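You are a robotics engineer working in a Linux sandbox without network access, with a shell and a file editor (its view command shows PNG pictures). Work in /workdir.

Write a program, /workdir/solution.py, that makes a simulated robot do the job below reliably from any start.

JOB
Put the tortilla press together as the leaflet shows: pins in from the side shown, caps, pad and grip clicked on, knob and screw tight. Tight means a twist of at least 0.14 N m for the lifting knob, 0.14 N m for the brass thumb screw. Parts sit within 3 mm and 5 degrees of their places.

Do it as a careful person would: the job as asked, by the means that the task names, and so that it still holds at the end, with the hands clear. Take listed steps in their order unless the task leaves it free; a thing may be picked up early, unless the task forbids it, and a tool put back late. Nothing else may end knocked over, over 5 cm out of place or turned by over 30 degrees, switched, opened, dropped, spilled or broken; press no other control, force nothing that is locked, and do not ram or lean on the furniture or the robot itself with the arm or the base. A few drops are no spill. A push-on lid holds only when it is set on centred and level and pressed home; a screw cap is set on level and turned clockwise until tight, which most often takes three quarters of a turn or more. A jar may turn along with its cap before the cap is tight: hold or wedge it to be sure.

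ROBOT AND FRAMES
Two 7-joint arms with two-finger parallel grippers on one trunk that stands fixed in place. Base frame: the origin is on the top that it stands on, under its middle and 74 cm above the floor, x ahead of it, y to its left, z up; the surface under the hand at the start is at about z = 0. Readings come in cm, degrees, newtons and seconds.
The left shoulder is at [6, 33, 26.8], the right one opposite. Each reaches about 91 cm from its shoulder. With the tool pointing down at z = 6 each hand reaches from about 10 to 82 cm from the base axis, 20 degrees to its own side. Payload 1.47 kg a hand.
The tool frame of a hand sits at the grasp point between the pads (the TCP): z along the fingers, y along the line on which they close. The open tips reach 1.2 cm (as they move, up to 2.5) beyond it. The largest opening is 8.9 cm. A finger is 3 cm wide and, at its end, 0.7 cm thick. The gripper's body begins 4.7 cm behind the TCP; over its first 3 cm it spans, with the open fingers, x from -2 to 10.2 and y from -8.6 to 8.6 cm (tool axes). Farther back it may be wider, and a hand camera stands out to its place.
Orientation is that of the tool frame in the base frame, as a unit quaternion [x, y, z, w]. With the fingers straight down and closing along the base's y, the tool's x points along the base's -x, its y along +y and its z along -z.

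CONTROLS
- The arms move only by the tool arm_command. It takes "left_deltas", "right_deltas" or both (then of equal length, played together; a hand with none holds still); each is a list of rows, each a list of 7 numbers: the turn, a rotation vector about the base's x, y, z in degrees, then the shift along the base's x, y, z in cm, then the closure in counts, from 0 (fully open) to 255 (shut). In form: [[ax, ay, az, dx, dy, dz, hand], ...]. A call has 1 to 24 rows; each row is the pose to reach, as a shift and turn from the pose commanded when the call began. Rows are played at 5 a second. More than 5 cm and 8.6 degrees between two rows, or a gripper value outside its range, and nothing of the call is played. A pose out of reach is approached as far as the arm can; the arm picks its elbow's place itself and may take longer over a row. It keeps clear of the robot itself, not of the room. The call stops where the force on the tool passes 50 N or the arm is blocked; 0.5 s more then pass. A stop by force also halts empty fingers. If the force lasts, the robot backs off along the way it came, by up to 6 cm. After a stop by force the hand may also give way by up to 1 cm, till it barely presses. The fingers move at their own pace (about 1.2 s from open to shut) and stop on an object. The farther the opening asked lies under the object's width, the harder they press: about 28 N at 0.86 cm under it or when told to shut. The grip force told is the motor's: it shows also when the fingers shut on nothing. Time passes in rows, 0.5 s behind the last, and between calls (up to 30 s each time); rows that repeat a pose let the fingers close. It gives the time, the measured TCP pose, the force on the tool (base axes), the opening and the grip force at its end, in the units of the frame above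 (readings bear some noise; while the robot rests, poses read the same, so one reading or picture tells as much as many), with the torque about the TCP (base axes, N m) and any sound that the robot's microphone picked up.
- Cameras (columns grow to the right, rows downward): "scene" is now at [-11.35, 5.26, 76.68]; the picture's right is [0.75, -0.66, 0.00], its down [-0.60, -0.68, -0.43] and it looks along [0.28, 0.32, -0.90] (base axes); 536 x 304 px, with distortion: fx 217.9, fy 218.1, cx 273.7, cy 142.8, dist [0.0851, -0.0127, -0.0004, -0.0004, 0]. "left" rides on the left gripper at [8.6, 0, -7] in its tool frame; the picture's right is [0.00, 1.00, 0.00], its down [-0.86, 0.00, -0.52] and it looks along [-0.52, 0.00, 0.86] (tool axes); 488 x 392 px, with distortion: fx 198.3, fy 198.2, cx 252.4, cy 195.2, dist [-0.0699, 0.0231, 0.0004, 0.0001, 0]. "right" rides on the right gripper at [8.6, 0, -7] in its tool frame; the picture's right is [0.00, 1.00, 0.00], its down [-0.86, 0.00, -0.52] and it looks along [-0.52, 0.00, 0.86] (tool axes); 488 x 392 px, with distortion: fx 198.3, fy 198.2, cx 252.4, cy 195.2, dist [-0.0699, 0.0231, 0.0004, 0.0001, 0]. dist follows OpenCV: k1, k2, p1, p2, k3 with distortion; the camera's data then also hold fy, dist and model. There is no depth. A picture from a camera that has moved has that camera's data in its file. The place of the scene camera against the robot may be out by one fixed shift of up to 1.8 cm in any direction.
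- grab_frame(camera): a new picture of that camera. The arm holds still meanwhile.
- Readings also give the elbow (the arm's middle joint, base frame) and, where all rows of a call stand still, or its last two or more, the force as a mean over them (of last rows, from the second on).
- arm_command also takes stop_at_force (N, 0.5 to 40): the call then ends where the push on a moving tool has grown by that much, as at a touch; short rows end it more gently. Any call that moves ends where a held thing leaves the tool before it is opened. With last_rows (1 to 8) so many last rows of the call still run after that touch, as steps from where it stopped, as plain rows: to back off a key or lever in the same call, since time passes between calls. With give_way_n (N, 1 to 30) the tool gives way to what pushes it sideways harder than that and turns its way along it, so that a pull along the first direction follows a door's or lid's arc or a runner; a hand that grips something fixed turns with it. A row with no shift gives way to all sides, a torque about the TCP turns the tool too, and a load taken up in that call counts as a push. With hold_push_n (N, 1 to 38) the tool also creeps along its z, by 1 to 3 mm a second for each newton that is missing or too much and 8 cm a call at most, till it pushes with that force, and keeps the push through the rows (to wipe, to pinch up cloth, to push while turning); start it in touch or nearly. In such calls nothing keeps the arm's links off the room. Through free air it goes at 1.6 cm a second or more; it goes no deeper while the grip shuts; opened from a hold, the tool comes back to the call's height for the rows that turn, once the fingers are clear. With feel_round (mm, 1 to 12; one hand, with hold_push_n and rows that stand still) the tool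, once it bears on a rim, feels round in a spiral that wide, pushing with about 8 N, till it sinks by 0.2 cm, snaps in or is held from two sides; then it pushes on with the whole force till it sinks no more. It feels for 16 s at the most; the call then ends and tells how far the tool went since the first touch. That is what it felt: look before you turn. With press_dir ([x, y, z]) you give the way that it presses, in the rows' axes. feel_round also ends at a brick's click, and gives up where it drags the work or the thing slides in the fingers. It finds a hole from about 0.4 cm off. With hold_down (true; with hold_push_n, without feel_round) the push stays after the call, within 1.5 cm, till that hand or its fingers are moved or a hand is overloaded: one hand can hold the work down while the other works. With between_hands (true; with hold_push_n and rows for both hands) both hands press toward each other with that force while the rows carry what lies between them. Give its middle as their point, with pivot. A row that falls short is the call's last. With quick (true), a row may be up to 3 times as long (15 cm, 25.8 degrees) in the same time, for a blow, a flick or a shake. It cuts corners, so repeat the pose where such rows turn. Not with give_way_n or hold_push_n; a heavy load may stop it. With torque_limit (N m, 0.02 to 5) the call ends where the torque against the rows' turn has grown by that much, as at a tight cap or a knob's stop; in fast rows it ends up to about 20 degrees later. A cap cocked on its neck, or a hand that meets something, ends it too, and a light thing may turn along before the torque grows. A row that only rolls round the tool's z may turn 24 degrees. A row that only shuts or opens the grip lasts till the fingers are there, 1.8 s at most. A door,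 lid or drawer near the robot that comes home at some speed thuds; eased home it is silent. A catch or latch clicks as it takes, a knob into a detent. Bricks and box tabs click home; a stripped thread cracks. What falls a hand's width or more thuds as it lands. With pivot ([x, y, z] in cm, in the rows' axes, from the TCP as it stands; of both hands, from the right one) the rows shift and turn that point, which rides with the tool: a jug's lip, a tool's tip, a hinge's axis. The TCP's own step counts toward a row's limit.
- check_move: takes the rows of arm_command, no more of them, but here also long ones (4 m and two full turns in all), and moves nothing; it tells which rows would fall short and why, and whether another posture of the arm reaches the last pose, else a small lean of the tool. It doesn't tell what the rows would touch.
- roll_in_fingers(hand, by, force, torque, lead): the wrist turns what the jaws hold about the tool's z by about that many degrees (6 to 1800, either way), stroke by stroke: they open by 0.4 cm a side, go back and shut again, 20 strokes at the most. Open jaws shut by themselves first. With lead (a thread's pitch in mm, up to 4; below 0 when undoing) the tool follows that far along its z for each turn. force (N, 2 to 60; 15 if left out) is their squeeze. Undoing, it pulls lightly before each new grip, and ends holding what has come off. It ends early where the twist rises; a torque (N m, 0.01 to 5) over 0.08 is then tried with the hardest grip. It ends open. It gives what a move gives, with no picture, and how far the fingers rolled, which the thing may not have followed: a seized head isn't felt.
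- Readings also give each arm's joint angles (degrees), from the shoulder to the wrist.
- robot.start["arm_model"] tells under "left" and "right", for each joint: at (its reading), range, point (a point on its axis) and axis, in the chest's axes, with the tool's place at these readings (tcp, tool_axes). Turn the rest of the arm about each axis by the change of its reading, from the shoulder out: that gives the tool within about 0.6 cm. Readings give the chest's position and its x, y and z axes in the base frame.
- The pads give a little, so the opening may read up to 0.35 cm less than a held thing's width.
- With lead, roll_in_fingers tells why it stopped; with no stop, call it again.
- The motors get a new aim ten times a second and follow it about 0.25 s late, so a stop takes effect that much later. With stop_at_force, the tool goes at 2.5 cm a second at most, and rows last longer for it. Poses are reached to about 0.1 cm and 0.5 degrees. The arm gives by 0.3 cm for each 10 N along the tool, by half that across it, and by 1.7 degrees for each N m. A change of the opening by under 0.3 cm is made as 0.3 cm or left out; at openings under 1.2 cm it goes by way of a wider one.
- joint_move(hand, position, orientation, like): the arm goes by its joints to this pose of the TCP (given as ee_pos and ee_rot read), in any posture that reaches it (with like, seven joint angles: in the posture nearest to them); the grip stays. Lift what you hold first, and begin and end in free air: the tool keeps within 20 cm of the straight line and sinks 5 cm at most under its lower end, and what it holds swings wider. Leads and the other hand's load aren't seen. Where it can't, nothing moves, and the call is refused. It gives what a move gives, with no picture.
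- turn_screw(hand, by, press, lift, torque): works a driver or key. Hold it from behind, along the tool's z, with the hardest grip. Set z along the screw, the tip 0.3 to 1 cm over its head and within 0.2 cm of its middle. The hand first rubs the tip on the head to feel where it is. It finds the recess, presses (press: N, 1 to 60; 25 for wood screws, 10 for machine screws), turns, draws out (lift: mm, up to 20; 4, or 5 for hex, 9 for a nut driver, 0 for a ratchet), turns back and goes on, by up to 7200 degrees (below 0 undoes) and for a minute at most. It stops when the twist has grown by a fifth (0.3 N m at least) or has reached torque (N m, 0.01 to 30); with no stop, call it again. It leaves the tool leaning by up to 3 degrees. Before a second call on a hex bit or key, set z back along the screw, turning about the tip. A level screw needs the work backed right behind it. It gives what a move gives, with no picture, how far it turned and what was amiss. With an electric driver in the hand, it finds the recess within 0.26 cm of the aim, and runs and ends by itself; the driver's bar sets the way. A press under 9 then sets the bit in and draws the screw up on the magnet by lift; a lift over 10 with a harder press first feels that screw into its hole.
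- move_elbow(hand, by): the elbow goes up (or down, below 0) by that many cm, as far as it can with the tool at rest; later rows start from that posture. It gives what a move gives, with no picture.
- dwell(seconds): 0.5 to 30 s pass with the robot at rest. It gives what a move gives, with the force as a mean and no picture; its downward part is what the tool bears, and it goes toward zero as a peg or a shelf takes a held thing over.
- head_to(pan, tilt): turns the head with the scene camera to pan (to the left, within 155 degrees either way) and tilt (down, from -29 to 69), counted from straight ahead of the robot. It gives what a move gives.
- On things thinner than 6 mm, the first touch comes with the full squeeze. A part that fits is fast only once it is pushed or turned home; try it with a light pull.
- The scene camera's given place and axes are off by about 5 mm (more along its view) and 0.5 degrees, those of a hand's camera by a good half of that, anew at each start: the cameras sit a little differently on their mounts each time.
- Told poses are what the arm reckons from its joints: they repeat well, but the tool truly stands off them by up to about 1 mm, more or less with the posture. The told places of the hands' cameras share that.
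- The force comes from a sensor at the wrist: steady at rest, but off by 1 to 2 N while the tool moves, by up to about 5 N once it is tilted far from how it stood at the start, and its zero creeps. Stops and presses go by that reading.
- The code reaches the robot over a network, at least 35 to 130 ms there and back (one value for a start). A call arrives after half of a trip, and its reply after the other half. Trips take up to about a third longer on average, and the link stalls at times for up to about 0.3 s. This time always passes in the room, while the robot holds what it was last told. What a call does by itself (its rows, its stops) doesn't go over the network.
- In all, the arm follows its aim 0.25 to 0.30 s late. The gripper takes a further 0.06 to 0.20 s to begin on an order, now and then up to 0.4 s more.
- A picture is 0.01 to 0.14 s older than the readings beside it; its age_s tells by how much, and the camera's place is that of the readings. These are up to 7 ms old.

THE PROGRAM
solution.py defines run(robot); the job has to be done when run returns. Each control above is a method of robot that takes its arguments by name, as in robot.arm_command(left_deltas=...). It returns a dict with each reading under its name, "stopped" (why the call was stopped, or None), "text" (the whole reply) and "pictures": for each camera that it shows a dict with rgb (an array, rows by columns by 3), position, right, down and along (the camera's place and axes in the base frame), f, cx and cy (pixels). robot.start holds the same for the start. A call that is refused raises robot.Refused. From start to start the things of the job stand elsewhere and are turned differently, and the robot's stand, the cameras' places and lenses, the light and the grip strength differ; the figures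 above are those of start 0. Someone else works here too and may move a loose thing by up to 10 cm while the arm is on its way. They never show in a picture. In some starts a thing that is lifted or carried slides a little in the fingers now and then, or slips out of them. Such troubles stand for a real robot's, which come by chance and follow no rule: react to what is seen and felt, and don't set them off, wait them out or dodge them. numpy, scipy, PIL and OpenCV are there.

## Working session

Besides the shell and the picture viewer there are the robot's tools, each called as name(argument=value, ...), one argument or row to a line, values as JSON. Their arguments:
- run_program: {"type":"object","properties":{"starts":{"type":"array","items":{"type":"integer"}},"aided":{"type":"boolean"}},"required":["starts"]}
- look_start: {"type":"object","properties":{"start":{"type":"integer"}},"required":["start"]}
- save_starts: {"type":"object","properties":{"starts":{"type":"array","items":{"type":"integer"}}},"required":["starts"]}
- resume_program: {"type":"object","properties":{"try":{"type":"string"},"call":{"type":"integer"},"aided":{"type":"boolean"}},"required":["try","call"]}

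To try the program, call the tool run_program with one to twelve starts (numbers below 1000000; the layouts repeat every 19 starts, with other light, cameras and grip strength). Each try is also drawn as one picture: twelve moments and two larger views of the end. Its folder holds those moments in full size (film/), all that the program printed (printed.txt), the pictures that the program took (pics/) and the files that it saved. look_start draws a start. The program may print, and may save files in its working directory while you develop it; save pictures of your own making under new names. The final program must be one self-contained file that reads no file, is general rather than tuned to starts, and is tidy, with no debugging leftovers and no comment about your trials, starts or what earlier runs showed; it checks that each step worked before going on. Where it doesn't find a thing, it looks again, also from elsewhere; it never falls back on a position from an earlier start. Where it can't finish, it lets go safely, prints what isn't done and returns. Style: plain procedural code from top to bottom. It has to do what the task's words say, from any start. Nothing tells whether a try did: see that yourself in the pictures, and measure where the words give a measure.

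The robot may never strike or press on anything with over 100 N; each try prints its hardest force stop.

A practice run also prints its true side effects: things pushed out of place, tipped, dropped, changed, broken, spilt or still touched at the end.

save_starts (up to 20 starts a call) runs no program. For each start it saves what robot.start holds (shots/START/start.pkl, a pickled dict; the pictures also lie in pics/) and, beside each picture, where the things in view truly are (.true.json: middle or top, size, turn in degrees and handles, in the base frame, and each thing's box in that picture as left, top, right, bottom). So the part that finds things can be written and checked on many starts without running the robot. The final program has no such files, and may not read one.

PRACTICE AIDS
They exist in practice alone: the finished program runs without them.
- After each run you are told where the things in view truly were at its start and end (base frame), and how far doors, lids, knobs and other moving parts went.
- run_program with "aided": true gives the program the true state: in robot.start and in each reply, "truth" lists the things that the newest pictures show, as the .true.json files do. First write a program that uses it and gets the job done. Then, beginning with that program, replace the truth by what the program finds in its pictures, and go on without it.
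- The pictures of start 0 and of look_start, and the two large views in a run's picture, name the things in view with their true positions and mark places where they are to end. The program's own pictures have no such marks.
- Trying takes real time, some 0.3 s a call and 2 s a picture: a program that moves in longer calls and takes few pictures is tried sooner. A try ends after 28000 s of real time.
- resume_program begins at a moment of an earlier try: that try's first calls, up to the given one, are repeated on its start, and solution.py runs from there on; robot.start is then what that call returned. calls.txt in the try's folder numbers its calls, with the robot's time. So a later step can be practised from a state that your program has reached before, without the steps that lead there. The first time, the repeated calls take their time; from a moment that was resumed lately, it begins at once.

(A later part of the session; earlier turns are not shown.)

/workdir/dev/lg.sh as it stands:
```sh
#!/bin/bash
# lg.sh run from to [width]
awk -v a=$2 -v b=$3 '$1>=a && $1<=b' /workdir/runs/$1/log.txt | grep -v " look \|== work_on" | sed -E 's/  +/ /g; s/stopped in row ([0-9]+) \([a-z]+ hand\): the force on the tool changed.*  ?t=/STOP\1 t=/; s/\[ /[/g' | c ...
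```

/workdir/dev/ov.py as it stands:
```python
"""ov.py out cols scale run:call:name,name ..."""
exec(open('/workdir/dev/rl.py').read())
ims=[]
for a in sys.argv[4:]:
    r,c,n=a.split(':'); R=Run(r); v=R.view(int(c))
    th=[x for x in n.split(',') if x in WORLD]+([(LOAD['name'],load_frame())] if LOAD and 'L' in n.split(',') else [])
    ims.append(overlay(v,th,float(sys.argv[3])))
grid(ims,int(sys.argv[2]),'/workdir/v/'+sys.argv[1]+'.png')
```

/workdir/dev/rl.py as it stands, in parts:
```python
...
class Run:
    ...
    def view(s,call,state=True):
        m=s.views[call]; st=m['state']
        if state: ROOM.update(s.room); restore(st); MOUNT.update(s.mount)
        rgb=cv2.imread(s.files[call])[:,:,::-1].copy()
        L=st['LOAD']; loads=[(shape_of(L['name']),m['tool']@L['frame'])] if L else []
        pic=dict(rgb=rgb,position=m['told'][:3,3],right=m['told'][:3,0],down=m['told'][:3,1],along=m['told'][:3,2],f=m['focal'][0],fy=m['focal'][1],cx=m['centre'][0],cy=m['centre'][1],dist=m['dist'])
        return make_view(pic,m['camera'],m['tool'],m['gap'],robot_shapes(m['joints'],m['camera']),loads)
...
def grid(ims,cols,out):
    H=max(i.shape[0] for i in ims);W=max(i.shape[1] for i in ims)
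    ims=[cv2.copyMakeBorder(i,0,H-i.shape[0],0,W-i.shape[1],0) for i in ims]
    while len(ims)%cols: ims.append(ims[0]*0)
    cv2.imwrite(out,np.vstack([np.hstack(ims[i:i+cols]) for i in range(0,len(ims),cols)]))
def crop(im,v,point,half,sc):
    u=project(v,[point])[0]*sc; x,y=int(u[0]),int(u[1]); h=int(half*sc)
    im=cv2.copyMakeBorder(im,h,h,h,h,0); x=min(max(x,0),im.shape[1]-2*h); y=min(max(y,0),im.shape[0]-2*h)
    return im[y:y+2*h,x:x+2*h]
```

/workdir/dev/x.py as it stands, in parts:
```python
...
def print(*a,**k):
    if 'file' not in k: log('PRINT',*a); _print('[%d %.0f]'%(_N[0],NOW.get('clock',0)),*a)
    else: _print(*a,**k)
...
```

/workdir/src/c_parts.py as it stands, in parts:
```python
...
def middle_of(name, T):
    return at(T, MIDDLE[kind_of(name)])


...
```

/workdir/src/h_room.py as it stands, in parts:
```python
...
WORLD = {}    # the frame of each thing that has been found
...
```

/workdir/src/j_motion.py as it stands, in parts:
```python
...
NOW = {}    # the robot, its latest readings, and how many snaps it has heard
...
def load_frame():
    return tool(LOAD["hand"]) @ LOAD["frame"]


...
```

```bash
cd /workdir && for s in 0 1 4 5 6 7 9 11; do echo "--- $s"; cat runs/027_start$s/printed.txt | cut -c1-110 | head -40; done
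```

```text
--- 0
[177 278] knob: the knob has been set down
[216 456] knob: the knob is not tight
[263 663] screw: the screw is not tight
[293 723] lever: the lever or its seat has shifted
[296 725] lever: the lever or its seat has shifted
[441 978] The press is put together.
[441 978] cpu 45
--- 1
[134 225] back cap: the back cap has not clicked
[149 257] back cap: the back cap has not clicked
[161 285] back cap: the back cap has not clicked
[172 312] back cap: the back cap has not clicked
[182 337] back cap: the back cap has not clicked
[186 344] back cap: the back cap is not on its seat
[214 395] back cap: the back cap has been set down
[241 440] back cap: the back cap is not on its seat
[267 483] back cap: the back cap has been set down
[300 535] back cap: the back cap is not on its seat
[328 585] back cap: the back cap is not on its seat
[363 645] back cap: the back cap has been set down
[405 717] back cap: the back cap has not clicked
[408 727] Not done: back cap, pad, knob, screw, lever, front pin, front cap, grip
[408 727] cpu 48
--- 4
[214 477] knob: the knob is not tight
[255 680] screw: the screw is not tight
[281 745] lever: the base has been moved
[287 753] lever: the base can't be found
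[294 766] lever: the lever has been set down
[398 934] grip: the grip or its seat has shifted
[400 936] grip: the grip or its seat has shifted
[403 939] grip: the grip or its seat has shifted
[404 941] grip: the grip has slipped out of the fingers
[434 995] grip: the grip is not where it was
[468 1056] grip: the grip lies otherwise than it seemed
[481 1074] grip: the grip or its seat has shifted
[481 1074] grip: the grip can't be fitted as it is held
[485 1077] grip: the right hand did not get to [43. 48.  4.]
[488 1078] grip: the right hand did not get to [43. 48.  4.]
[491 1080] grip: the right hand did not get to [43. 48.  4.]
[494 1081] grip: the right hand did not get to [43. 48.  4.]
[497 1082] grip: the right hand did not get to [43. 48.  4.]
[500 1084] the right hand did not get to [43. 48.  4.]
[504 1094] Not done: grip
[504 1094] cpu 66
--- 5
[189 419] knob: the knob is not tight
[229 622] screw: the screw is not tight
[284 738] front pin: the front pin or its seat has shifted
[294 751] front pin: the front pin stops short of its seat
[302 764] lever: the front pin has been set down
[329 805] lever: the front pin can't be found
[360 855] front pin: the front pin stops short of its seat
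[368 869] lever: the front pin has been set down
[397 912] front pin: the front pin stops short of its seat
[405 925] lever: the front pin has been set down
[437 971] front pin: the front pin stops short of its seat
[445 985] lever: the front pin has been set down
[455 1001] lever: the lever lies askew
[545 1141] grip: the grip or its seat has shifted
[559 1165] grip: the grip stops short of its seat
[564 1169] grip: the grip or its seat has shifted
[572 1183] grip: the grip has been set down
[592 1213] grip: the grip or its seat has shifted
[595 1216] grip: the grip or its seat has shifted
[597 1218] grip: the grip or its seat has shifted
[605 1230] grip: the grip has been set down
[622 1257] grip: the grip or its seat has shifted
[625 1260] grip: the grip or its seat has shifted
[635 1276] grip: the grip stops short of its seat
[643 1288] grip: the grip has been set down
[661 1318] grip: the grip or its seat has shifted
[670 1332] the grip has been set down
[673 1336] Not done: grip
[673 1336] cpu 88
--- 6
[139 234] pad: the pad has been set down
[166 284] pad: the pad has been set down
[230 498] knob: the knob is not tight
[274 700] screw: the screw is not tight
[447 1008] The press is put together.
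[447 1008] cpu 46
--- 7
[197 443] knob: the knob is not tight
[237 636] screw: the screw is not tight
[378 892] The press is put together.
[378 892] cpu 40
--- 9
[98 167] back pin: the back pin or its seat has shifted
[102 171] back pin: the back pin or its seat has shifted
[181 289] pad: the fingers did not close on the pad
[184 292] pad: the pad is not where it was
[255 513] knob: the knob is not tight
[302 717] screw: the screw is not tight
[391 874] front cap: the front cap has not clicked
[395 877] front cap: the front cap is not on its seat
[423 920] front cap: the front cap is not on its seat
[442 947] front cap: there is no way to take the front cap
[442 947] front cap: there is no way to take the front cap
[442 947] front cap: there is no way to take the front cap
[442 947] front cap: there is no way to take the front cap
[442 947] front cap: there is no way to take the front cap
[442 947] front cap: there is no way to take the front cap
[442 947] front cap: there is no way to take the front cap
[442 947] front cap: there is no way to take the front cap
[442 947] front cap: there is no way to take the front cap
[442 947] front cap: there is no way to take the front cap
[446 979] Not done: front cap, grip
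[446 979] cpu 67
--- 11
[104 171] back pin: the back pin or its seat has shifted
[108 175] back pin: the back pin or its seat has shifted
[112 179] back pin: the back pin or its seat has shifted
[120 192] back pin: the back pin has been set down
[256 537] knob: the knob is not tight
[276 594] screw: the screw lies otherwise than it seemed
[280 602] screw: the screw lies otherwise than it seemed
[283 613] screw: the screw lies otherwise than it seemed
[290 628] screw: the screw lies otherwise than it seemed
[308 664] screw: the screw has been set down
[342 721] screw: the screw has been set down
[379 898] screw: the screw is not tight
[494 1104] grip: the grip or its seat has shifted
[505 1124] grip: the grip stops short of its seat
[517 1145] grip: the grip stops short of its seat
[525 1157] grip: the grip has been set down
[551 1205] grip: the grip or its seat has shifted
[553 1207] grip: the base has been moved
[560 1221] grip: the base can't be found
[567 1236] grip: the grip has been set down
[594 1284] grip: the grip or its seat has shifted
[604 1304] grip: the grip stops short of its seat
[607 1306] grip: the grip or its seat has shifted
[615 1323] grip: the grip has been set down
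[637 1358] grip: the grip or its seat has shifted
[647 1377] the grip has been set down
[649 1383] Not done: grip
[649 1383] cpu 105
```

```bash
cd /workdir && dev/lg.sh 027_start5 150 250 170 | grep "refit\|PRINT\|LOSE\|search\|roll" | head -40; python3 dev/ov.py a 2 1.5 027_start5:257:base,plate,L 027_start5:259:base,plate,L 027_start5:268:base,plate,lever 027_start5:284:base,lever,L
```

```text
 152 245.0 refit plate True share 0.91 col 0.95 [35.37 47.39 2.54] x179.6 z[-0. -0. 1.] ERR [-0.14 -0.11 0.02] yaw -0.4
 152 245.0 refit pad True share 0.76 col 0.16 [35.36 47.37 4.69] x179.6 z[-0. -0. 1.] ERR [-0.14 -0.13 -0.11] tilt 0/0
 171 272.0 refit plate True share 0.89 col 0.94 [35.55 47.47 2.58] x179.8 z[0. -0. 1.] ERR [-0.05 -0.13 0.06] yaw -0.2
 173 274.3 refit plate True share 0.88 col 0.94 [35.56 47.49 2.58] x179.8 z[0. 0. 1.] ERR [-0.04 -0.11 0.06] yaw -0.2
 181 284.8 refit plate True share 0.94 col 0.90 [35.51 47.53 2.59] x179.7 z[0. 0. 1.] ERR [-0.1 -0.06 0.08] yaw -0.3
 181 284.8 refit knob True share 0.77 col 0.65 [40.54 49.72 4.37] x179.7 z[0. -0. 1.] ERR [-0.06 0.02 0.02] tilt 0/0
 185 289.6 . roll_ l [40.57, 49.65, 7.86] F [-0.2 0. -0.1] gap 4.13 ['fingers rolled: 1060.0'] t=353.5
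 186 353.5 . roll_ l [40.55, 49.69, 7.68] F [-0.1 -0.1 -0.1] gap 4.16 ['fingers rolled: 900.0'] t=417.0
 189 419.1 refit plate True share 0.80 col 0.89 [35.56 47.65 2.49] x179.4 z[-0.01 -0. 1. ] ERR [0.03 0.06 -0.03] yaw 0.4
 189 419.1 refit knob True share 0.85 col 0.65 [40.59 49.76 3.75] x179.4 z[-0. -0. 1.] ERR [-0.01 0.06 0. ] tilt 0/0
 189 419.1 PRINT knob: the knob is not tight
 192 425.5 refit plate True share 0.92 col 0.92 [35.43 47.5 2.58] x179.3 z[-0. 0. 1.] ERR [-0.09 -0.09 0.07] yaw 0.3
 192 425.5 refit knob True share 0.82 col 0.76 [40.46 49.65 3.8 ] x179.3 z[0. 0. 1.] ERR [-0.14 -0.05 0.05] tilt 0/0
 196 430.1 . roll_ l [40.54, 49.64, 7.4] F [0. -0.1 -0.1] gap 4.13 the twist at the wrist rose to the torque asked for ['fingers rolled: 153.0'] t=454.5
 199 456.7 refit plate True share 0.90 col 0.94 [35.49 47.29 2.6 ] x-179.5 z[0. 0. 1.] ERR [-0.1 -0.1 0.08] yaw 0.5
 199 456.7 refit knob True share 0.84 col 0.76 [40.46 49.52 3.71] x-179.5 z[-0. 0. 1.] ERR [-0.04 -0.07 -0.04] tilt 0/0
 211 474.8 refit plate True share 0.92 col 0.94 [35.45 47.26 2.53] x-179.6 z[0.01 0. 1. ] ERR [-0.13 -0.13 0.01] yaw 0.4
 213 477.1 refit plate True share 0.88 col 0.95 [35.47 47.26 2.53] x-179.7 z[0.01 0. 1. ] ERR [-0.11 -0.13 0.01] yaw 0.3
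 220 486.3 refit plate True share 0.87 col 0.97 [35.46 47.28 2.48] x180.0 z[0.01 0. 1. ] ERR [-0.13 -0.11 -0.03] yaw -0.0
 220 486.3 refit screw True share 0.96 col 0.94 [30.47 49.48 4.11] x180.0 z[0.01 0. 1. ] ERR [-0.12 -0.01 0.02] tilt 0/0
 225 491.9 . roll_ l [30.55, 49.62, 7.44] F [-0.2 -0.1 -0.3] gap 3.58 ['fingers rolled: 1100.0'] t=556.9
 226 556.9 . roll_ l [30.6, 49.62, 7.07] F [-0.4 -0.2 -0.2] gap 3.58 ['fingers rolled: 900.0'] t=619.4
 229 621.6 refit plate True share 0.86 col 0.81 [35.6 47.4 2.53] x179.2 z[0. 0. 1.] ERR [0.08 0.01 0.01] yaw -0.8
 229 621.6 refit screw True share 0.97 col 0.89 [30.65 49.63 3.53] x179.2 z[-0. -0. 1.] ERR [0.04 0.03 -0.06] tilt 0/0
 229 621.6 PRINT screw: the screw is not tight
 234 636.5 refit plate True share 0.86 col 0.97 [35.41 47.3 2.48] x179.2 z[0. 0. 1.] ERR [-0.11 -0.09 -0.04] yaw -0.8
 234 636.5 refit screw True share 0.97 col 0.94 [30.46 49.58 3.62] x179.2 z[0.01 0.01 1. ] ERR [-0.13 -0.02 0.03] tilt 1/0
 238 641.2 . roll_ l [30.6, 49.56, 7.14] F [-0.5 -0.1 -0.3] gap 3.68 the twist at the wrist rose to the torque asked for ['fingers rolled: 119.0'] t=665.4
 241 667.6 refit plate True share 0.82 col 0.92 [35.48 47.51 2.48] x179.7 z[-0.01 0. 1. ] ERR [-0.13 0.11 -0.03] yaw -0.3
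 241 667.6 refit screw True share 0.94 col 0.96 [30.52 49.7 3.44] x179.7 z[-0. -0. 1.] ERR [-0.08 0.1 -0.05] tilt 0/0
 246 675.4 refit board True share 0.95 col 0.80 [36.45 23.06 0. ] x-87.0 z[0. 0. 1.] ERR [0.15 0.06 0. ] yaw -0.0
```

View /workdir/v/a.png

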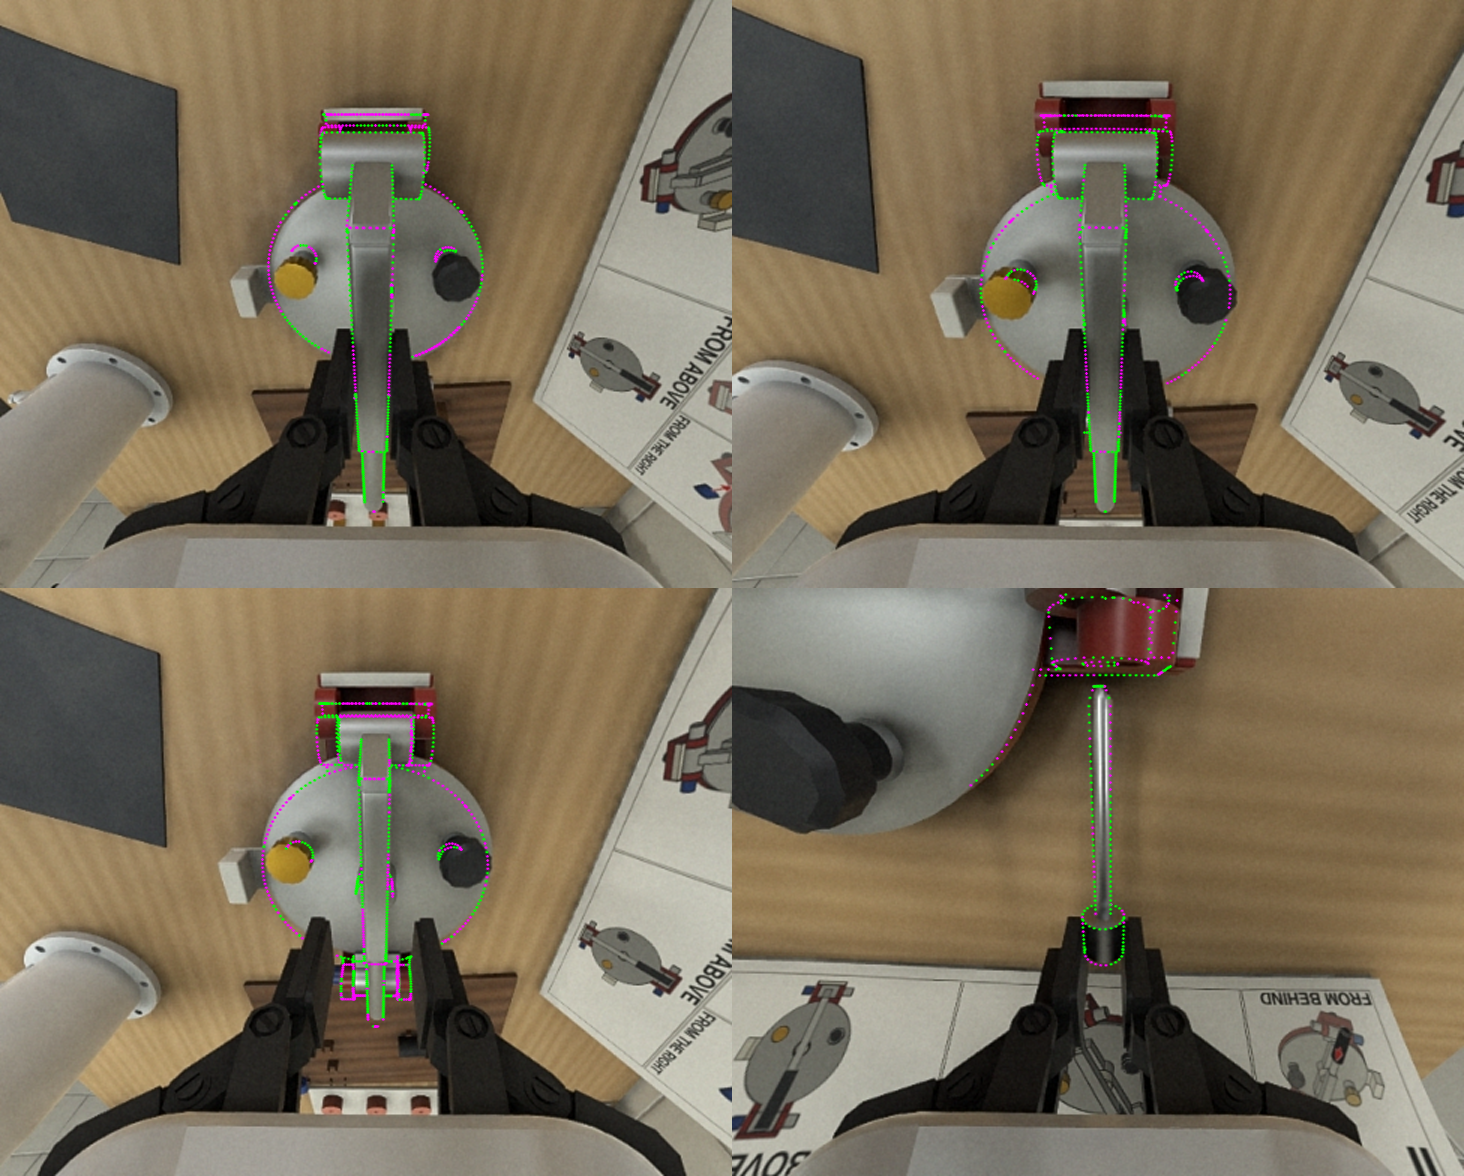

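```bash
cd /workdir && dev/lg.sh 027_start11 95 125 210 | head -40; echo; dev/lg.sh 027_start9 93 104 210 | head -20
```

```text
 96 159.7 loose back pin mark 1.14 [31.19 -11.78 2.1 ] x95.0 z[-0.09 1. -0. ] ERR [0.08 0.05 -0. ] tilt 90/90
 97 161.8 push left 0.03 lim 6 at [30.36 -2.74 3.67]
 98 163.2 closed on back pin gap 1.51 at [30.35 -2.73 3.66] x-85.1 z[-0. -0. -1.]
 99 164.6 push left 0.04 lim 10 at [30.34 -2.74 5.2 ]
 99 164.6 deliver back pin
 101 168.6 travelled left [43.08 28.14 8.84] x-101.4 z[-0. -0.01 -1. ] q[16. -4. -9. 148. -0. 37. -94.]
 102 168.6 load share 0.68 n1 moved [-0.01 -0.03 0. ] turned [0. -0. -0.1] ERR [0.11 0.09 -0.01] tilt 90/90 TAKEN ERR [0.08 0.08 -0.01] tilt 90/90 s0 0.68
 102 168.6 refit base True share 0.74 col 0.71 [31.21 17.72 0. ] x-101.5 z[0. 0. 1.] ERR [-0.09 0.02 0.24] yaw -0.5
 103 171.3 push left 0.07 lim 6 at [43.03 28.01 5.14]
 104 171.3 load share 0.81 n16 moved [-0.03 -0.02 0.6 ] turned [0. -7.2 0. ] ERR [0.05 0.08 -0.62] tilt 83/90 TAKEN ERR [0.03 0.05 -0.01] tilt 90/90 s0 0.55
 104 171.3 refit base True share 0.68 col 0.67 [31.23 17.66 0. ] x-101.2 z[0. 0. 1.] ERR [-0.07 -0.04 0.24] yaw -0.2
 104 171.3 PRINT back pin: the back pin or its seat has shifted
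 104 171.3 deliver back pin
 107 175.2 travelled left [43.08 28.25 8.68] x-101.2 z[-0.02 -0.13 -0.99] q[16. -3. -11. 147. 12. 38. -106.]
 108 175.2 load share 0.70 n1 moved [-0.02 -0.03 -0. ] turned [0. -0. -0.1] ERR [0.1 0.05 0.02] tilt 97/82 TAKEN ERR [0.07 0.03 0.02] tilt 97/82 s0 0.70
 108 175.2 refit base True share 0.74 col 0.64 [31.19 17.76 0. ] x-101.9 z[0. 0. 1.] ERR [-0.11 0.06 0.24] yaw -0.9
 108 175.2 PRINT back pin: the back pin or its seat has shifted
 108 175.2 deliver back pin
 109 176.5 travelled left [43.18 27.98 8.79] x-102.1 z[-0. -0. -1.] q[16. -4. -8. 147. -1. 36. -94.]
 110 176.5 load share 0.66 n1 moved [-0.02 -0.03 0. ] turned [-0. -0. -0.1] ERR [0.06 0.05 0.02] tilt 90/90 TAKEN ERR [0.03 0.04 0.02] tilt 90/90 s0 0.66
 110 176.5 refit base True share 0.78 col 0.75 [31.21 17.66 0. ] x-101.2 z[0. 0. 1.] ERR [-0.09 -0.04 0.24] yaw -0.2
 111 179.1 push left 0.02 lim 6 at [43.03 28.03 5.14]
 112 179.1 load share 0.83 n16 moved [-0.06 -0.03 0.68] turned [0. -7.4 -0.1] ERR [0.09 0.12 -0.72] tilt 82/90 TAKEN ERR [0.05 0.08 -0.03] tilt 90/90 s0 0.59
 112 179.1 refit base True share 0.70 col 0.67 [31.2 17.77 0. ] x-101.7 z[0. 0. 1.] ERR [-0.1 0.07 0.24] yaw -0.7
 112 179.1 PRINT back pin: the back pin or its seat has shifted
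 112 179.1 set_down 
 115 185.6 travelled left [38.38 32.68 8.07] x0.2 z[0.05 0. -1. ] q[5. -14. -4. 160. -2. 31. 2.]
 116 185.6 load share 0.80 n1 moved [-0.01 0.03 -0. ] turned [-0. -0. 0.1] ERR [-0.02 -0.03 0.04] tilt 93/87 TAKEN ERR [-0. -0. 0.04] tilt 93/87 s0 0.80
 118 189.5 push left 0.13 lim 4 at [38.56 32.72 3.13]
 120 192.1 let go
 120 192.1 LOSE back pin has been set down marks 0
 120 192.1 PRINT back pin: the back pin has been set down
 120 192.1 find back pin
 122 194.8 travelled left [48.62 32.69 20.37] x-0.1 z[-0.17 -0.01 -0.98] q[5. 1. -5. 118. 0. 71. -0.]
 124 197.4 travelled left [45.73 27.88 20.29] x-59.9 z[-0.08 0.15 -0.98] q[11. -7. 0. 128. -8. 66. -45.]

 93 160.2 push left 0.06 lim 10 at [27.48 -13.3 5.21]
 93 160.2 deliver back pin
 95 164.5 travelled left [43.22 22.5 8.84] x-93.9 z[0. 0. -1.] q[23. -2. -7. 145. -0. 37. -78.]
 96 164.5 load share 0.83 n1 moved [-0. 0.03 0. ] turned [0. 0. 0.2] ERR [-0.01 0.05 0.02] tilt 90/90 TAKEN ERR [0.02 0.04 0.02] tilt 90/90 s0 0.83
 96 164.5 refit base True share 0.90 col 0.77 [32.91 10.7 0. ] x-93.5 z[0. 0. 1.] ERR [-0.09 -0.1 0.24] yaw 0.5
 97 167.0 push left 0.08 lim 6 at [43.33 22.48 5.17]
 98 167.0 load share 0.79 n16 moved [-0.06 -0.07 0.87] turned [-0. -11.2 -0.3] ERR [0.04 0.06 -0.89] tilt 79/90 TAKEN ERR [-0.03 0.01 -0.02] tilt 90/90 s0 0.54
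 98 167.0 refit base True share 0.75 col 0.44 [32.9 10.72 0. ] x-93.6 z[0. 0. 1.] ERR [-0.1 -0.08 0.24] yaw 0.4
 98 167.0 PRINT back pin: the back pin or its seat has shifted
 98 167.0 deliver back pin
 101 170.7 travelled left [43.22 22.88 8.62] x-94.1 z[-0.01 -0.19 -0.98] q[22. -2. -10. 146. 18. 36. -98.]
 102 170.7 load share 0.64 n1 moved [-0.03 0.02 -0. ] turned [-0. -0. 0.2] ERR [-0.03 0.12 0.39] tilt 101/84 TAKEN ERR [-0.01 0.1 0.39] tilt 101/84 s0 0.64
 102 170.7 refit base True share 0.75 col 0.61 [32.93 10.68 0. ] x-93.7 z[0. 0. 1.] ERR [-0.07 -0.12 0.24] yaw 0.3
 102 170.7 PRINT back pin: the back pin or its seat has shifted
 102 170.7 deliver back pin
 104 173.2 travelled left [43.36 22.45 8.82] x-93.5 z[0. -0.02 -1. ] q[22. -2. -7. 145. 1. 37. -79.]
```

```bash
cd /workdir && dev/lg.sh 027_start11 268 345 200 | head -70; echo; dev/lg.sh 027_start9 174 196 200 | head -24
```

```text
 268 574.1 refit plate True share 0.87 col 0.98 [31.35 18.04 2.45] x-102.5 z[0. 0. 1.] ERR [0.02 0.02 -0.07] yaw 0.5
 268 574.1 refit knob True share 0.77 col 0.81 [30.31 23.44 3.58] x-102.5 z[0. 0. 1.] ERR [0.01 0.04 -0.17] tilt 0/0
 268 574.1 out_of_seat knob 0.02
 268 574.1 fetch screw
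 268 574.1 way_to_seat right cost 11.0 start-tool [43.37 -19.61 3.33] x98.7 z[-0.07 0.45 -0.89] goal-tool [29.04 14.17 7.42] x30.0 z[-0.43 -0.25 -0.86]
 268 574.1 way_by_table right cost 13.5 start-tool [43.05 -17.5 3.19] x98.7 z[0.05 -0.3 -0.95] goal-tool [34.18 33.69 3.21] x-60.0 z[-0.15 0.27 -0.95] cpu 4.1
 270 580.5 . joint l [30.33, 23.34, 17.87] F [-0.1 0.3 -0.1] gap 4.11 t=582.0
 274 592.9 travelled right [43.33 -19.65 11.32] x98.6 z[-0.06 0.44 -0.9 ] q[94. -32. -86. 144. -9. 38. -84.]
 276 594.5 loose screw mark 1.41 [43.15 -18.07 -0.01] x-0.0 z[-0. 0. 1.] ERR [0.05 -0.67 0.1 ] tilt 0/90
 276 594.5 PRINT screw: the screw lies otherwise than it seemed
 276 594.5 fetch screw
 276 594.5 way_to_seat right cost 0.4 start-tool [43.15 -18.07 3.68] x60.0 z[0. -0. -1.] goal-tool [28.13 13.65 7.01] x80.0 z[-0. -0. -1.] cpu 1.1
 278 597.7 . joint r [43.39, -19.7, 18.02] F [0.8 -0.2 -0.8] gap 4.32 t=600.1
 279 602.3 travelled right [43.17 -17.97 11.73] x60.2 z[0. -0. -1.] q[10. -3. 12. 141. 1. 43. -39.]
 280 602.3 loose screw mark 1.23 [44.36 -18.85 1.23] x148.3 z[-0.86 0.5 0. ] ERR [0.13 -0.79 0.03] tilt 90/90
 280 602.3 PRINT screw: the screw lies otherwise than it seemed
 280 602.3 fetch screw
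 280 602.3 way_to_seat None
 280 602.3 way_by_table right cost 17.6 start-tool [42.68 -17.88 3.33] x149.8 z[0.22 -0.13 -0.97] goal-tool [42.7 28.97 3.05] x60.0 z[0.15 0.27 -0.95] cpu 5.4
 282 612.7 travelled right [42.73 -17.88 11.27] x150.1 z[0.22 -0.13 -0.97] q[13. -8. 13. 149. -21. 32. -106.]
 283 612.7 loose screw mark 1.42 [44.61 -19.09 0.21] x144.0 z[-0.68 0.49 0.55] ERR [0.62 -1.05 -0.28] tilt 57/90
 283 612.7 PRINT screw: the screw lies otherwise than it seemed
 283 612.7 fetch screw
 283 612.7 way_to_seat right cost 10.3 start-tool [42.28 -17.4 3.32] x-36.0 z[0.37 -0.27 -0.89] goal-tool [29.04 14.17 7.42] x30.0 z[-0.43 -0.25 -0.86]
 283 612.7 way_by_table right cost 15.2 start-tool [42.97 -17.9 3.1 ] x-36.0 z[0.17 -0.12 -0.98] goal-tool [33.54 33.2 3.12] x60.0 z[0.1 0.18 -0.98] cpu 4.0
 287 626.2 travelled right [42.27 -17.43 11.3 ] x-35.9 z[0.36 -0.27 -0.89] q[5. -8. 27. 150. -41. 34. 102.]
 288 626.2 loose screw mark 1.08 [44.49 -19.35 0.21] x137.8 z[-0.62 0.56 0.55] ERR [0.57 -1.22 -0.28] tilt 57/90
 290 627.7 loose screw mark 1.09 [43.79 -20.04 1.22] x102.3 z[-0.31 0.95 0. ] ERR [0.29 -1.4 0.02] tilt 90/90
 290 627.7 PRINT screw: the screw lies otherwise than it seemed
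 290 627.7 fetch screw
 290 627.7 way_to_seat None
 290 627.7 way_by_table right cost 14.3 start-tool [42.74 -16.77 2.91] x107.8 z[0.08 -0.25 -0.97] goal-tool [34.43 34.75 3.53] x60.0 z[0.15 0.27 -0.95] cpu 6.3
 292 636.7 . joint r [42.13, -16.95, 18.01] F [0.2 -0.4 -0.5] gap 4.32 t=638.0
 294 643.5 travelled right [42.7 -16.8 10.86] x107.8 z[0.08 -0.24 -0.97] q[36. 0. -6. 138. -20. 47. -63.]
 295 643.5 loose screw mark 1.14 [43.52 -20.11 1.22] x88.7 z[-0.19 0.98 0. ] ERR [0.18 -1.42 0.02] tilt 90/90
 297 645.0 loose screw mark 1.11 [43.54 -20.14 1.22] x77.1 z[-0.19 0.98 0. ] ERR [0.19 -1.45 0.02] tilt 90/90
 298 647.7 push left 0.07 lim 6 at [42.96 -16.78 2.9 ]
 299 649.1 closed on screw gap 2.40 at [42.96 -16.77 2.89] x101.0 z[0.04 -0.26 -0.96]
 300 650.7 push left 0.05 lim 10 at [42.91 -16.77 4.37]
 300 650.7 set_down 
 303 656.9 travelled right [34.47 34.68 8.52] x59.9 z[0.15 0.27 -0.95] q[67. 50. 1. 73. -5. 40. 11.]
 304 656.9 load share 0.96 n1 moved [-0.02 0. -0.01] turned [-0. 0. 0.] ERR [-0.67 -1.08 -0.83] tilt 57/123 TAKEN ERR [-0.66 -1.06 -0.83] tilt 57/123 s0 0.96
 306 660.8 push left 0.03 lim 4 at [34.41 34.75 3.5 ]
 308 663.5 let go
 308 663.5 LOSE screw has been set down marks 0
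 308 663.5 PRINT screw: the screw has been set down
 308 663.5 find screw
 313 672.7 . joint l [14.0, 71.99, 36.01] F [-0.3 0.2 0.2] gap 4.11 t=674.3
 314 677.9 travelled left [39.56 33.94 20.31] x0.4 z[-0.18 0. -0.98] q[-42. -20. 37. 136. 11. 71. -12.]
 317 679.0 . joint l [39.61, 33.91, 20.26] F [-0.3 0.1 -0.2] gap 4.11 t=680.6
 318 683.0 travelled left [36.71 38.89 20.33] x60.0 z[-0.09 -0.15 -0.98] q[-14. -24. -2. 143. 7. 68. 42.]
 320 687.6 travelled left [36.8 29.08 20.37] x-59.8 z[-0.08 0.15 -0.99] q[12. -25. -0. 144. -8. 67. -44.]
 321 687.6 search screw mark 1.59 [33.97 33.73 2.59] x-180.0 z[-0. -0. -1.] ERR [0.07 0.03 -0.02] tilt 180/180
 321 687.6 fetch screw
 321 687.6 way_to_seat None
 321 687.6 way_by_table left cost 20.0 start-tool [35.05 34.63 2.68] x-140.0 z[-0.66 -0.56 -0.5 ] goal-tool [34.99 34. 3.27] x-0.0 z[-0.26 0. -0.97] cpu 1.1
 322 694.1 travelled left [35.09 34.72 10.72] x-140.4 z[-0.66 -0.56 -0.5 ] q[-5. 24. -15. 118. 22. 98. -171.]
 324 695.4 loose screw mark 1.79 [33.89 33.67 2.59] x180.0 z[-0. 0. -1.] ERR [-0.01 -0.03 -0.02] tilt 180/180
 326 696.9 loose screw mark 1.73 [33.89 33.69 2.59] x180.0 z[-0. 0. -1.] ERR [-0.01 -0.01 -0.02] tilt 180/180
 328 700.5 push left 0.09 lim 6 at [34.91 34.53 2.67]
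 332 704.9 closed on screw gap 2.48 at [34.97 34.64 2.74] x-139.9 z[-0.66 -0.56 -0.5 ]
 333 706.3 push left 0.01 lim 10 at [34.98 34.64 4.25]
 333 706.3 set_down 
 337 714.1 travelled left [35.07 33.97 8.27] x0.4 z[-0.26 0. -0.96] q[14. -8. -16. 150. -3. 53. 1.]
 338 714.1 load share 0.64 n1 moved [-0.09 0.03 0.02] turned [-0. -0. -0.] ERR [-0.07 -0.06 -0.09] tilt 105/105 TAKEN ERR [0.02 -0.03 -0.09] tilt 105/105 s0 0.64
 340 718.0 push left 0.06 lim 4 at [35.16 34.06 3.27]
 342 720.6 let go
 342 720.6 LOSE screw has been set down marks 0
 342 720.6 PRINT screw: the screw has been set down
 342 720.6 find screw

 174 280.2 loose pad mark 2.03 [40.06 -25.88 0.78] x-17.3 z[-0. 0. 1.] ERR [-0.04 0.02 -0.02] tilt 0/0
 176 281.6 loose pad mark 1.00 [40.06 -25.88 0.78] x-9.7 z[0. 0. 1.] ERR [6.56 -2.28 -0.02] tilt 0/0
 177 283.7 push left 0.09 lim 6 at [40.04 -25.94 3.64]
 181 289.2 let go
 181 289.2 PRINT pad: the fingers did not close on the pad
 181 289.2 fetch pad
 181 289.2 way_to_seat left cost 1.2 start-tool [40.06 -25.88 3.57] x80.0 z[-0. -0. -1.] goal-tool [32.87 10.71 7.48] x-40.0 z[-0. -0. -1.]
 183 291.9 travelled left [40.02 -25.85 11.5 ] x79.8 z[-0. -0. -1.] q[67. 50. -13. 62. 11. 68. 135.]
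 184 291.9 LOSE pad is not where it was marks 0.41
 184 291.9 PRINT pad: the pad is not where it was
 184 291.9 find pad
 186 297.5 travelled left [39.2 -24.47 21.08] x-59.6 z[0.09 -0.15 -0.98] q[53. 32. 10. 80. -6. 59. 4.]
 188 300.0 travelled left [38.47 -25.89 21.05] x-0.2 z[0.17 -0.01 -0.98] q[66. 39. -3. 66. -7. 70. 66.]
 190 304.4 travelled left [40.88 -24.38 20.98] x-119.8 z[-0.08 -0.15 -0.99] q[41. 41. 24. 67. -8. 70. -58.]
 191 304.4 search pad mark 2.09 [31.91 -23.15 0.8 ] x-13.0 z[0. -0. 1.] ERR [-0.09 -0.05 -0. ] tilt 0/0 cpu 1.1
 191 304.4 fetch pad
 191 304.4 way_to_seat left cost 0.5 start-tool [31.91 -23.15 3.59] x-10.0 z[-0. 0. -1.] goal-tool [32.87 10.71 7.48] x-40.0 z[-0. -0. -1.]
 192 309.9 travelled left [31.88 -23.22 11.65] x-10.0 z[0.01 -0. -1. ] q[65. 35. 1. 87. -1. 58. 56.]
 193 309.9 loose pad mark 1.92 [31.89 -23.13 0.8 ] x-16.4 z[0. -0. 1.] ERR [-0.11 -0.03 -0. ] tilt 0/0
 195 311.3 loose pad mark 1.86 [31.9 -23.11 0.8 ] x-21.0 z[0. -0. 1.] ERR [-0.1 -0.01 -0. ] tilt 0/0
```

```bash
cd /workdir && cat > /tmp/a.py <<'E'
exec(open('/workdir/dev/rl.py').read())
R=Run('027_start11'); ims=[]
for c in (276,280,283,288,290,295,297,304):
    v=R.view(c); T=WORLD['screw'] if 'screw' in WORLD else load_frame()
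    im=cv2.resize(v['rgb'][:,:,::-1],None,fx=4,fy=4,interpolation=cv2.INTER_CUBIC)
    ims.append(crop(im,v,middle_of('screw',T),45,4))
    print(c,[ (t['centre'],t['yaw'],t['tilt'],t.get('size')) for t in NOW['truth'] if 'screw' in t['name']])
grid(ims,4,'/workdir/v/a.png')
E
python3 /tmp/a.py; grep -n "screw" runs/027_start11/log.txt | head -3; grep -i "screw" all_true.txt | cut -c1-200
```

```text
276 [([43.1, -17.4, 1.2], 11.0, 90, [2.5, 2.5, 2.6])]
280 [([43.1, -17.4, 1.2], 11.0, 90, [2.5, 2.5, 2.6])]
283 [([43.1, -17.4, 1.2], 11.0, 90, [2.5, 2.5, 2.6])]
288 [([43.1, -17.4, 1.2], 11.0, 90, [2.5, 2.5, 2.6])]
290 [([43.1, -17.4, 1.2], 11.0, 90, [2.5, 2.5, 2.6])]
295 [([43.1, -17.4, 1.2], 11.0, 90, [2.5, 2.5, 2.6])]
297 [([43.1, -17.4, 1.2], 11.0, 90, [2.5, 2.5, 2.6])]
304 [([34.7, 35.0, 6.8], -2.0, 123, [2.5, 2.5, 2.6])]
27:  29   47.7     search screw mark 1.23 [ 42.94 -16.76   0.22] x-81.3 z[ 0.13 -0.83  0.55] ERR [ 0.01 -0.45 -0.27] tilt 57/90 cpu 1.9
325: 268  574.1 == work_on screw
326: 268  574.1   fetch screw
   brass thumb screw [23.5, 9.2, 2.1] [2.5, 2.5, 2.6] 122.0 0 [0.8, 3.4]
   brass thumb screw [28.3, -4.5, 2.1] [2.5, 2.5, 2.6] 139.0 0 [0.8, 3.4]
   brass thumb screw [45.0, 28.5, 1.3] [2.5, 2.5, 2.6] -1.0 0 [0.0, 2.6]
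   brass thumb screw [16.2, 12.5, 1.3] [2.5, 2.5, 2.6] 133.0 0 [0.0, 2.6]
   brass thumb screw [51.4, -8.2, 1.3] [2.5, 2.5, 2.6] -174.0 0 [0.0, 2.6]
   brass thumb screw [52.0, 16.9, 1.3] [2.5, 2.5, 2.6] -136.0 0 [0.0, 2.6]
   brass thumb screw [34.8, 3.8, 2.1] [2.5, 2.5, 2.6] -4.0 0 [0.8, 3.4]
   brass thumb screw [17.0, 22.4, 1.3] [2.5, 2.5, 2.6] -125.0 0 [0.0, 2.6]
   brass thumb screw [17.3, -19.0, 1.3] [2.5, 2.5, 2.6] 159.0 0 [0.0, 2.6]
   brass thumb screw [37.5, -3.0, 1.3] [2.5, 2.5, 2.6] 48.0 0 [0.0, 2.6]
   brass thumb screw [51.4, -3.1, 1.3] [2.5, 2.5, 2.6] 124.0 0 [0.0, 2.6]
   brass thumb screw [43.1, -17.4, 1.2] [2.5, 2.5, 2.6] 11.0 90 [-0.6, 3.0]
   brass thumb screw [21.9, 18.7, 1.3] [2.5, 2.5, 2.6] 163.0 0 [0.0, 2.6]
   brass thumb screw [50.5, 7.2, 1.3] [2.5, 2.5, 2.6] -146.0 0 [0.0, 2.6]
   brass thumb screw [16.7, 29.5, 1.3] [2.5, 2.5, 2.6] 176.0 0 [0.0, 2.6]
   brass thumb screw [50.6, 1.1, 1.3] [2.5, 2.5, 2.6] -56.0 0 [0.0, 2.6]
   brass thumb screw [43.5, -4.8, 2.1] [2.5, 2.5, 2.6] -160.0 0 [0.8, 3.4]
   brass thumb screw [50.5, 20.7, 0.9] [2.5, 2.5, 2.6] 67.0 57 [-1.1, 2.9]
   brass thumb screw [17.8, 9.9, 1.3] [2.5, 2.5, 2.6] -14.0 0 [0.0, 2.6]
```

View /workdir/v/a.png

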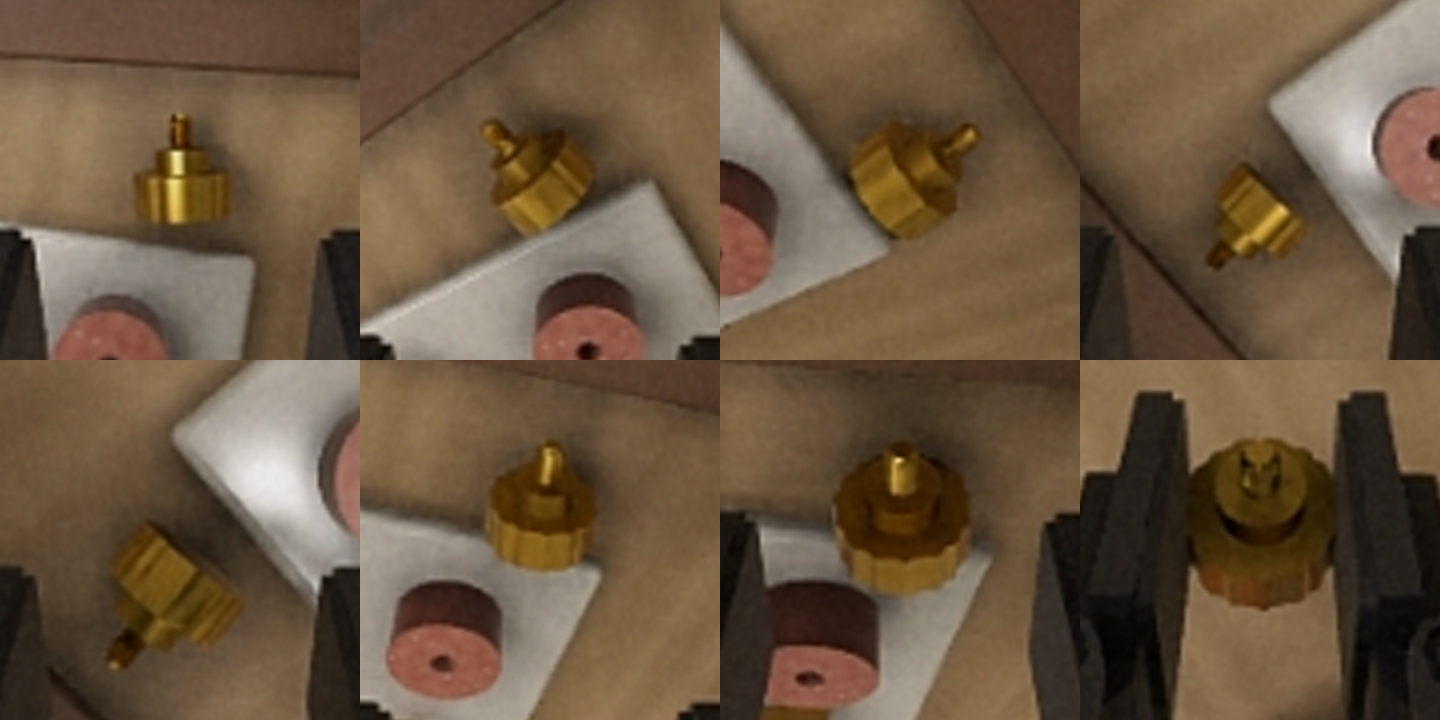

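```bash
cd /workdir && ls runs/027_start0 | head -20; ls runs | tail -20; tail -5 runs/027_start0/calls.txt; grep -n "force" runs/027_start0/log.txt | grep -v "changed" | head -5 | cut -c1-220; grep -n "50 N\|passed" runs/027_start0/calls.txt | head
```

```text
calls.txt
film
film.png
log.pkl
log.txt
pics
printed.txt
solution.py
021_start9
022_start1
023_start9
024_start4
025_start4
026_start1
026_start4
026_start9
027_start0
027_start1
027_start11
027_start4
027_start5
027_start6
027_start7
027_start9
028_start1
029_start1
030_start1
031_start1
437 968.1 s grab_frame
438 969.7 s arm_command
439 971.4 s joint_move
440 976.0 s arm_command
441 977.6 s arm_command
197: 158  249.5   . arm_c l [36.53, 37.16, 8.51] F [-1.2 -0.2  2.1] gap 0.0 stopped in row 2 (left hand): the force on the tool passed its limit a ['heard: snap'] t=250.7
```

```bash
cd /workdir && dev/lg.sh 027_start0 148 162 200; for s in 4 5 6 7 9 11; do grep -A8 "refit pad" runs/027_start$s/log.txt | grep "arm_c" | head -7 | sed -E 's/  +/ /g; s/stopped in row ([0-9]+).*\[.heard/STOP [heard/;s/stopped in row ([0-9]+).* t=/STOP t=/' | cut -c1-150; echo; done
```

```text
 148 238.4 let go
 149 239.7 travelled left [36.47 37.14 13.98] x-1.0 z[-0. 0. -1.] q[-1. -25. -6. 156. -4. 49. -6.]
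 151 241.1 refit plate True share 0.88 col 0.94 [36.44 37.15 2.47] x-90.8 z[-0.01 0. 1. ] ERR [-0.07 0.03 -0.04] yaw 0.2
 151 241.1 refit pad True share 0.84 col 0.06 [36.45 37.14 4.72] x-90.8 z[-0. -0. 1.] ERR [-0.06 0.04 -0.08] tilt 0/0
 151 241.1 out_of_seat pad 0.10
 153 242.5 . arm_c l [36.44, 37.13, 8.63] F [-0.6 -0.1 1.5] gap 0.0 STOP10 t=245.1
 154 245.1 . arm_c l [36.44, 37.16, 8.63] F [-0.4 -0.2 1.5] gap 0.0 STOP3 t=246.4
 154 246.4 push left 0.68 lim 6 at [36.44 37.16 8.63]
 155 246.4 . arm_c l [36.45, 37.13, 8.61] F [-2.2 -1. 8.1] gap 0.0 t=247.5
 156 247.5 . arm_c l [36.47, 37.14, 8.6] F [-4.7 1. 12.5] gap 0.0 t=248.5
 157 248.5 . arm_c l [36.46, 37.15, 8.58] F [-5.4 -0.4 16.7] gap 0.0 t=249.5
 158 249.5 . arm_c l [36.53, 37.16, 8.51] F [-1.2 -0.2 2.1] gap 0.0 stopped in row 2 (left hand): the force on the tool passed its limit a ['heard: snap'] t=250.7
 159 251.9 fetch knob
 159 251.9 way_to_seat None
 159 251.9 way_by_table left cost 18.9 start-tool [45.79 10.27 3.03] x-30.0 z[0.61 -0.35 -0.71] goal-tool [48.63 7.1 3.34] x-30.0 z[-0.43 0.25 -0.87] cpu 1.7
 160 256.6 travelled left [45.74 10.31 11.04] x-29.7 z[0.61 -0.35 -0.7 ] q[36. 7. -7. 162. -2. -34. 2.]
 162 258.2 loose knob mark 1.67 [46.74 9.88 2.88] x-173.9 z[0. -0. -1.] ERR [0.04 0.08 -0.07] tilt 180/180
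 177 301.6 . arm_c r [38.22, 27.4, 8.67] F [-0.3 -0.2 0.7] gap 0.0 STOP t=304.2
 178 304.2 . arm_c r [38.23, 27.45, 8.67] F [-0.3 -0.1 0.9] gap 0.0 STOP t=305.8
 179 305.8 . arm_c r [38.24, 27.45, 8.63] F [-1.1 -1.9 4.6] gap 0.0 t=306.8
 180 306.8 . arm_c r [38.25, 27.46, 8.62] F [-2.1 -3.7 7.6] gap 0.0 t=307.8
 181 307.8 . arm_c r [38.27, 27.5, 8.61] F [-2.2 -4.6 10.1] gap 0.0 t=308.8
 182 308.8 . arm_c r [38.27, 27.5, 8.61] F [-2.5 -6.4 14. ] gap 0.0 t=309.8

 154 246.3 . arm_c l [35.49, 47.38, 8.62] F [-0.2 -0.1 0.1] gap 0.0 STOP t=248.8
 155 248.8 . arm_c l [35.45, 47.38, 8.62] F [-0.3 0. 0.9] gap 0.0 STOP t=250.1
 156 250.1 . arm_c l [35.49, 47.38, 8.6] F [-1.6 0.1 6.4] gap 0.0 t=251.1
 157 251.1 . arm_c l [35.5, 47.38, 8.59] F [-4. -0.8 11.5] gap 0.0 t=252.1
 158 252.1 . arm_c l [35.5, 47.39, 8.58] F [-4.5 -3.3 16.1] gap 0.0 t=253.1
 159 253.1 . arm_c l [35.63, 47.44, 8.49] F [-4.9 -1.3 19.3] gap 0.0 ['heard: snap'] t=254.0

 193 322.5 . arm_c l [34.64, 30.28, 8.61] F [-0.3 0.1 1.2] gap 0.0 STOP t=325.1
 194 325.1 . arm_c l [34.6, 30.31, 8.61] F [-0.5 0.3 1.2] gap 0.0 STOP t=326.2
 195 326.2 . arm_c l [34.63, 30.3, 8.6] F [-2. 0.2 5.4] gap 0.0 t=327.2
 196 327.2 . arm_c l [34.66, 30.29, 8.57] F [-5.5 0.4 13.3] gap 0.0 t=328.2
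 197 328.2 . arm_c l [34.67, 30.3, 8.56] F [-6.9 -0.1 18.1] gap 0.0 t=329.2
 198 329.2 . arm_c l [34.73, 30.32, 8.49] F [-8.8 -0.4 23.4] gap 0.0 ['heard: snap'] t=330.2

 163 269.5 . arm_c l [37.14, 37.78, 8.7] F [-0.8 0. 1.6] gap 0.0 STOP t=272.1
 164 272.1 . arm_c l [37.14, 37.78, 8.7] F [-0.6 -0.3 1.7] gap 0.0 STOP t=273.4
 165 273.4 . arm_c l [37.15, 37.78, 8.68] F [-3.3 -0.7 7.5] gap 0.0 t=274.4
 166 274.4 . arm_c l [37.18, 37.78, 8.66] F [-5.6 -0.9 12.6] gap 0.0 t=275.4
 167 275.4 . arm_c l [37.24, 37.78, 8.55] F [-6.1 -1.6 15. ] gap 0.0 ['heard: snap'] t=276.4

 213 333.9 . arm_c l [32.96, 10.71, 8.63] F [-0.1 0.2 1.2] gap 0.0 STOP t=336.4
 214 336.4 . arm_c l [32.95, 10.71, 8.63] F [-0.2 0.2 1.4] gap 0.0 STOP t=337.6
 215 337.6 . arm_c l [32.95, 10.7, 8.62] F [-1.6 1.3 5.3] gap 0.0 t=338.5
 216 338.5 . arm_c l [32.96, 10.69, 8.6] F [-4.1 3.5 12.6] gap 0.0 t=339.5
 217 339.5 . arm_c l [32.96, 10.68, 8.59] F [-6.1 5.2 17.7] gap 0.0 t=340.5
 218 340.5 . arm_c l [33.02, 10.66, 8.49] F [-7.8 6.8 22.5] gap 0.0 ['heard: snap'] t=341.5

 206 331.3 . arm_c r [31.13, 17.7, 8.67] F [ 0.1 -0.4 0.4] gap 0.0 STOP t=334.0
 207 334.0 . arm_c r [31.15, 17.68, 8.67] F [ 0.1 -0.1 0.6] gap 0.0 STOP t=335.4
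 208 335.4 . arm_c r [31.12, 17.68, 8.66] F [-0.4 -0.6 4.4] gap 0.0 t=336.4
 209 336.4 . arm_c r [31.14, 17.69, 8.65] F [-1.1 -2.1 7.9] gap 0.0 t=337.4
 210 337.4 . arm_c r [31.13, 17.7, 8.64] F [-1. -3.5 11. ] gap 0.0 t=338.4
 211 338.4 . arm_c r [31.15, 17.77, 8.6] F [-2.3 -6.1 15.9] gap 0.0 t=339.4
```

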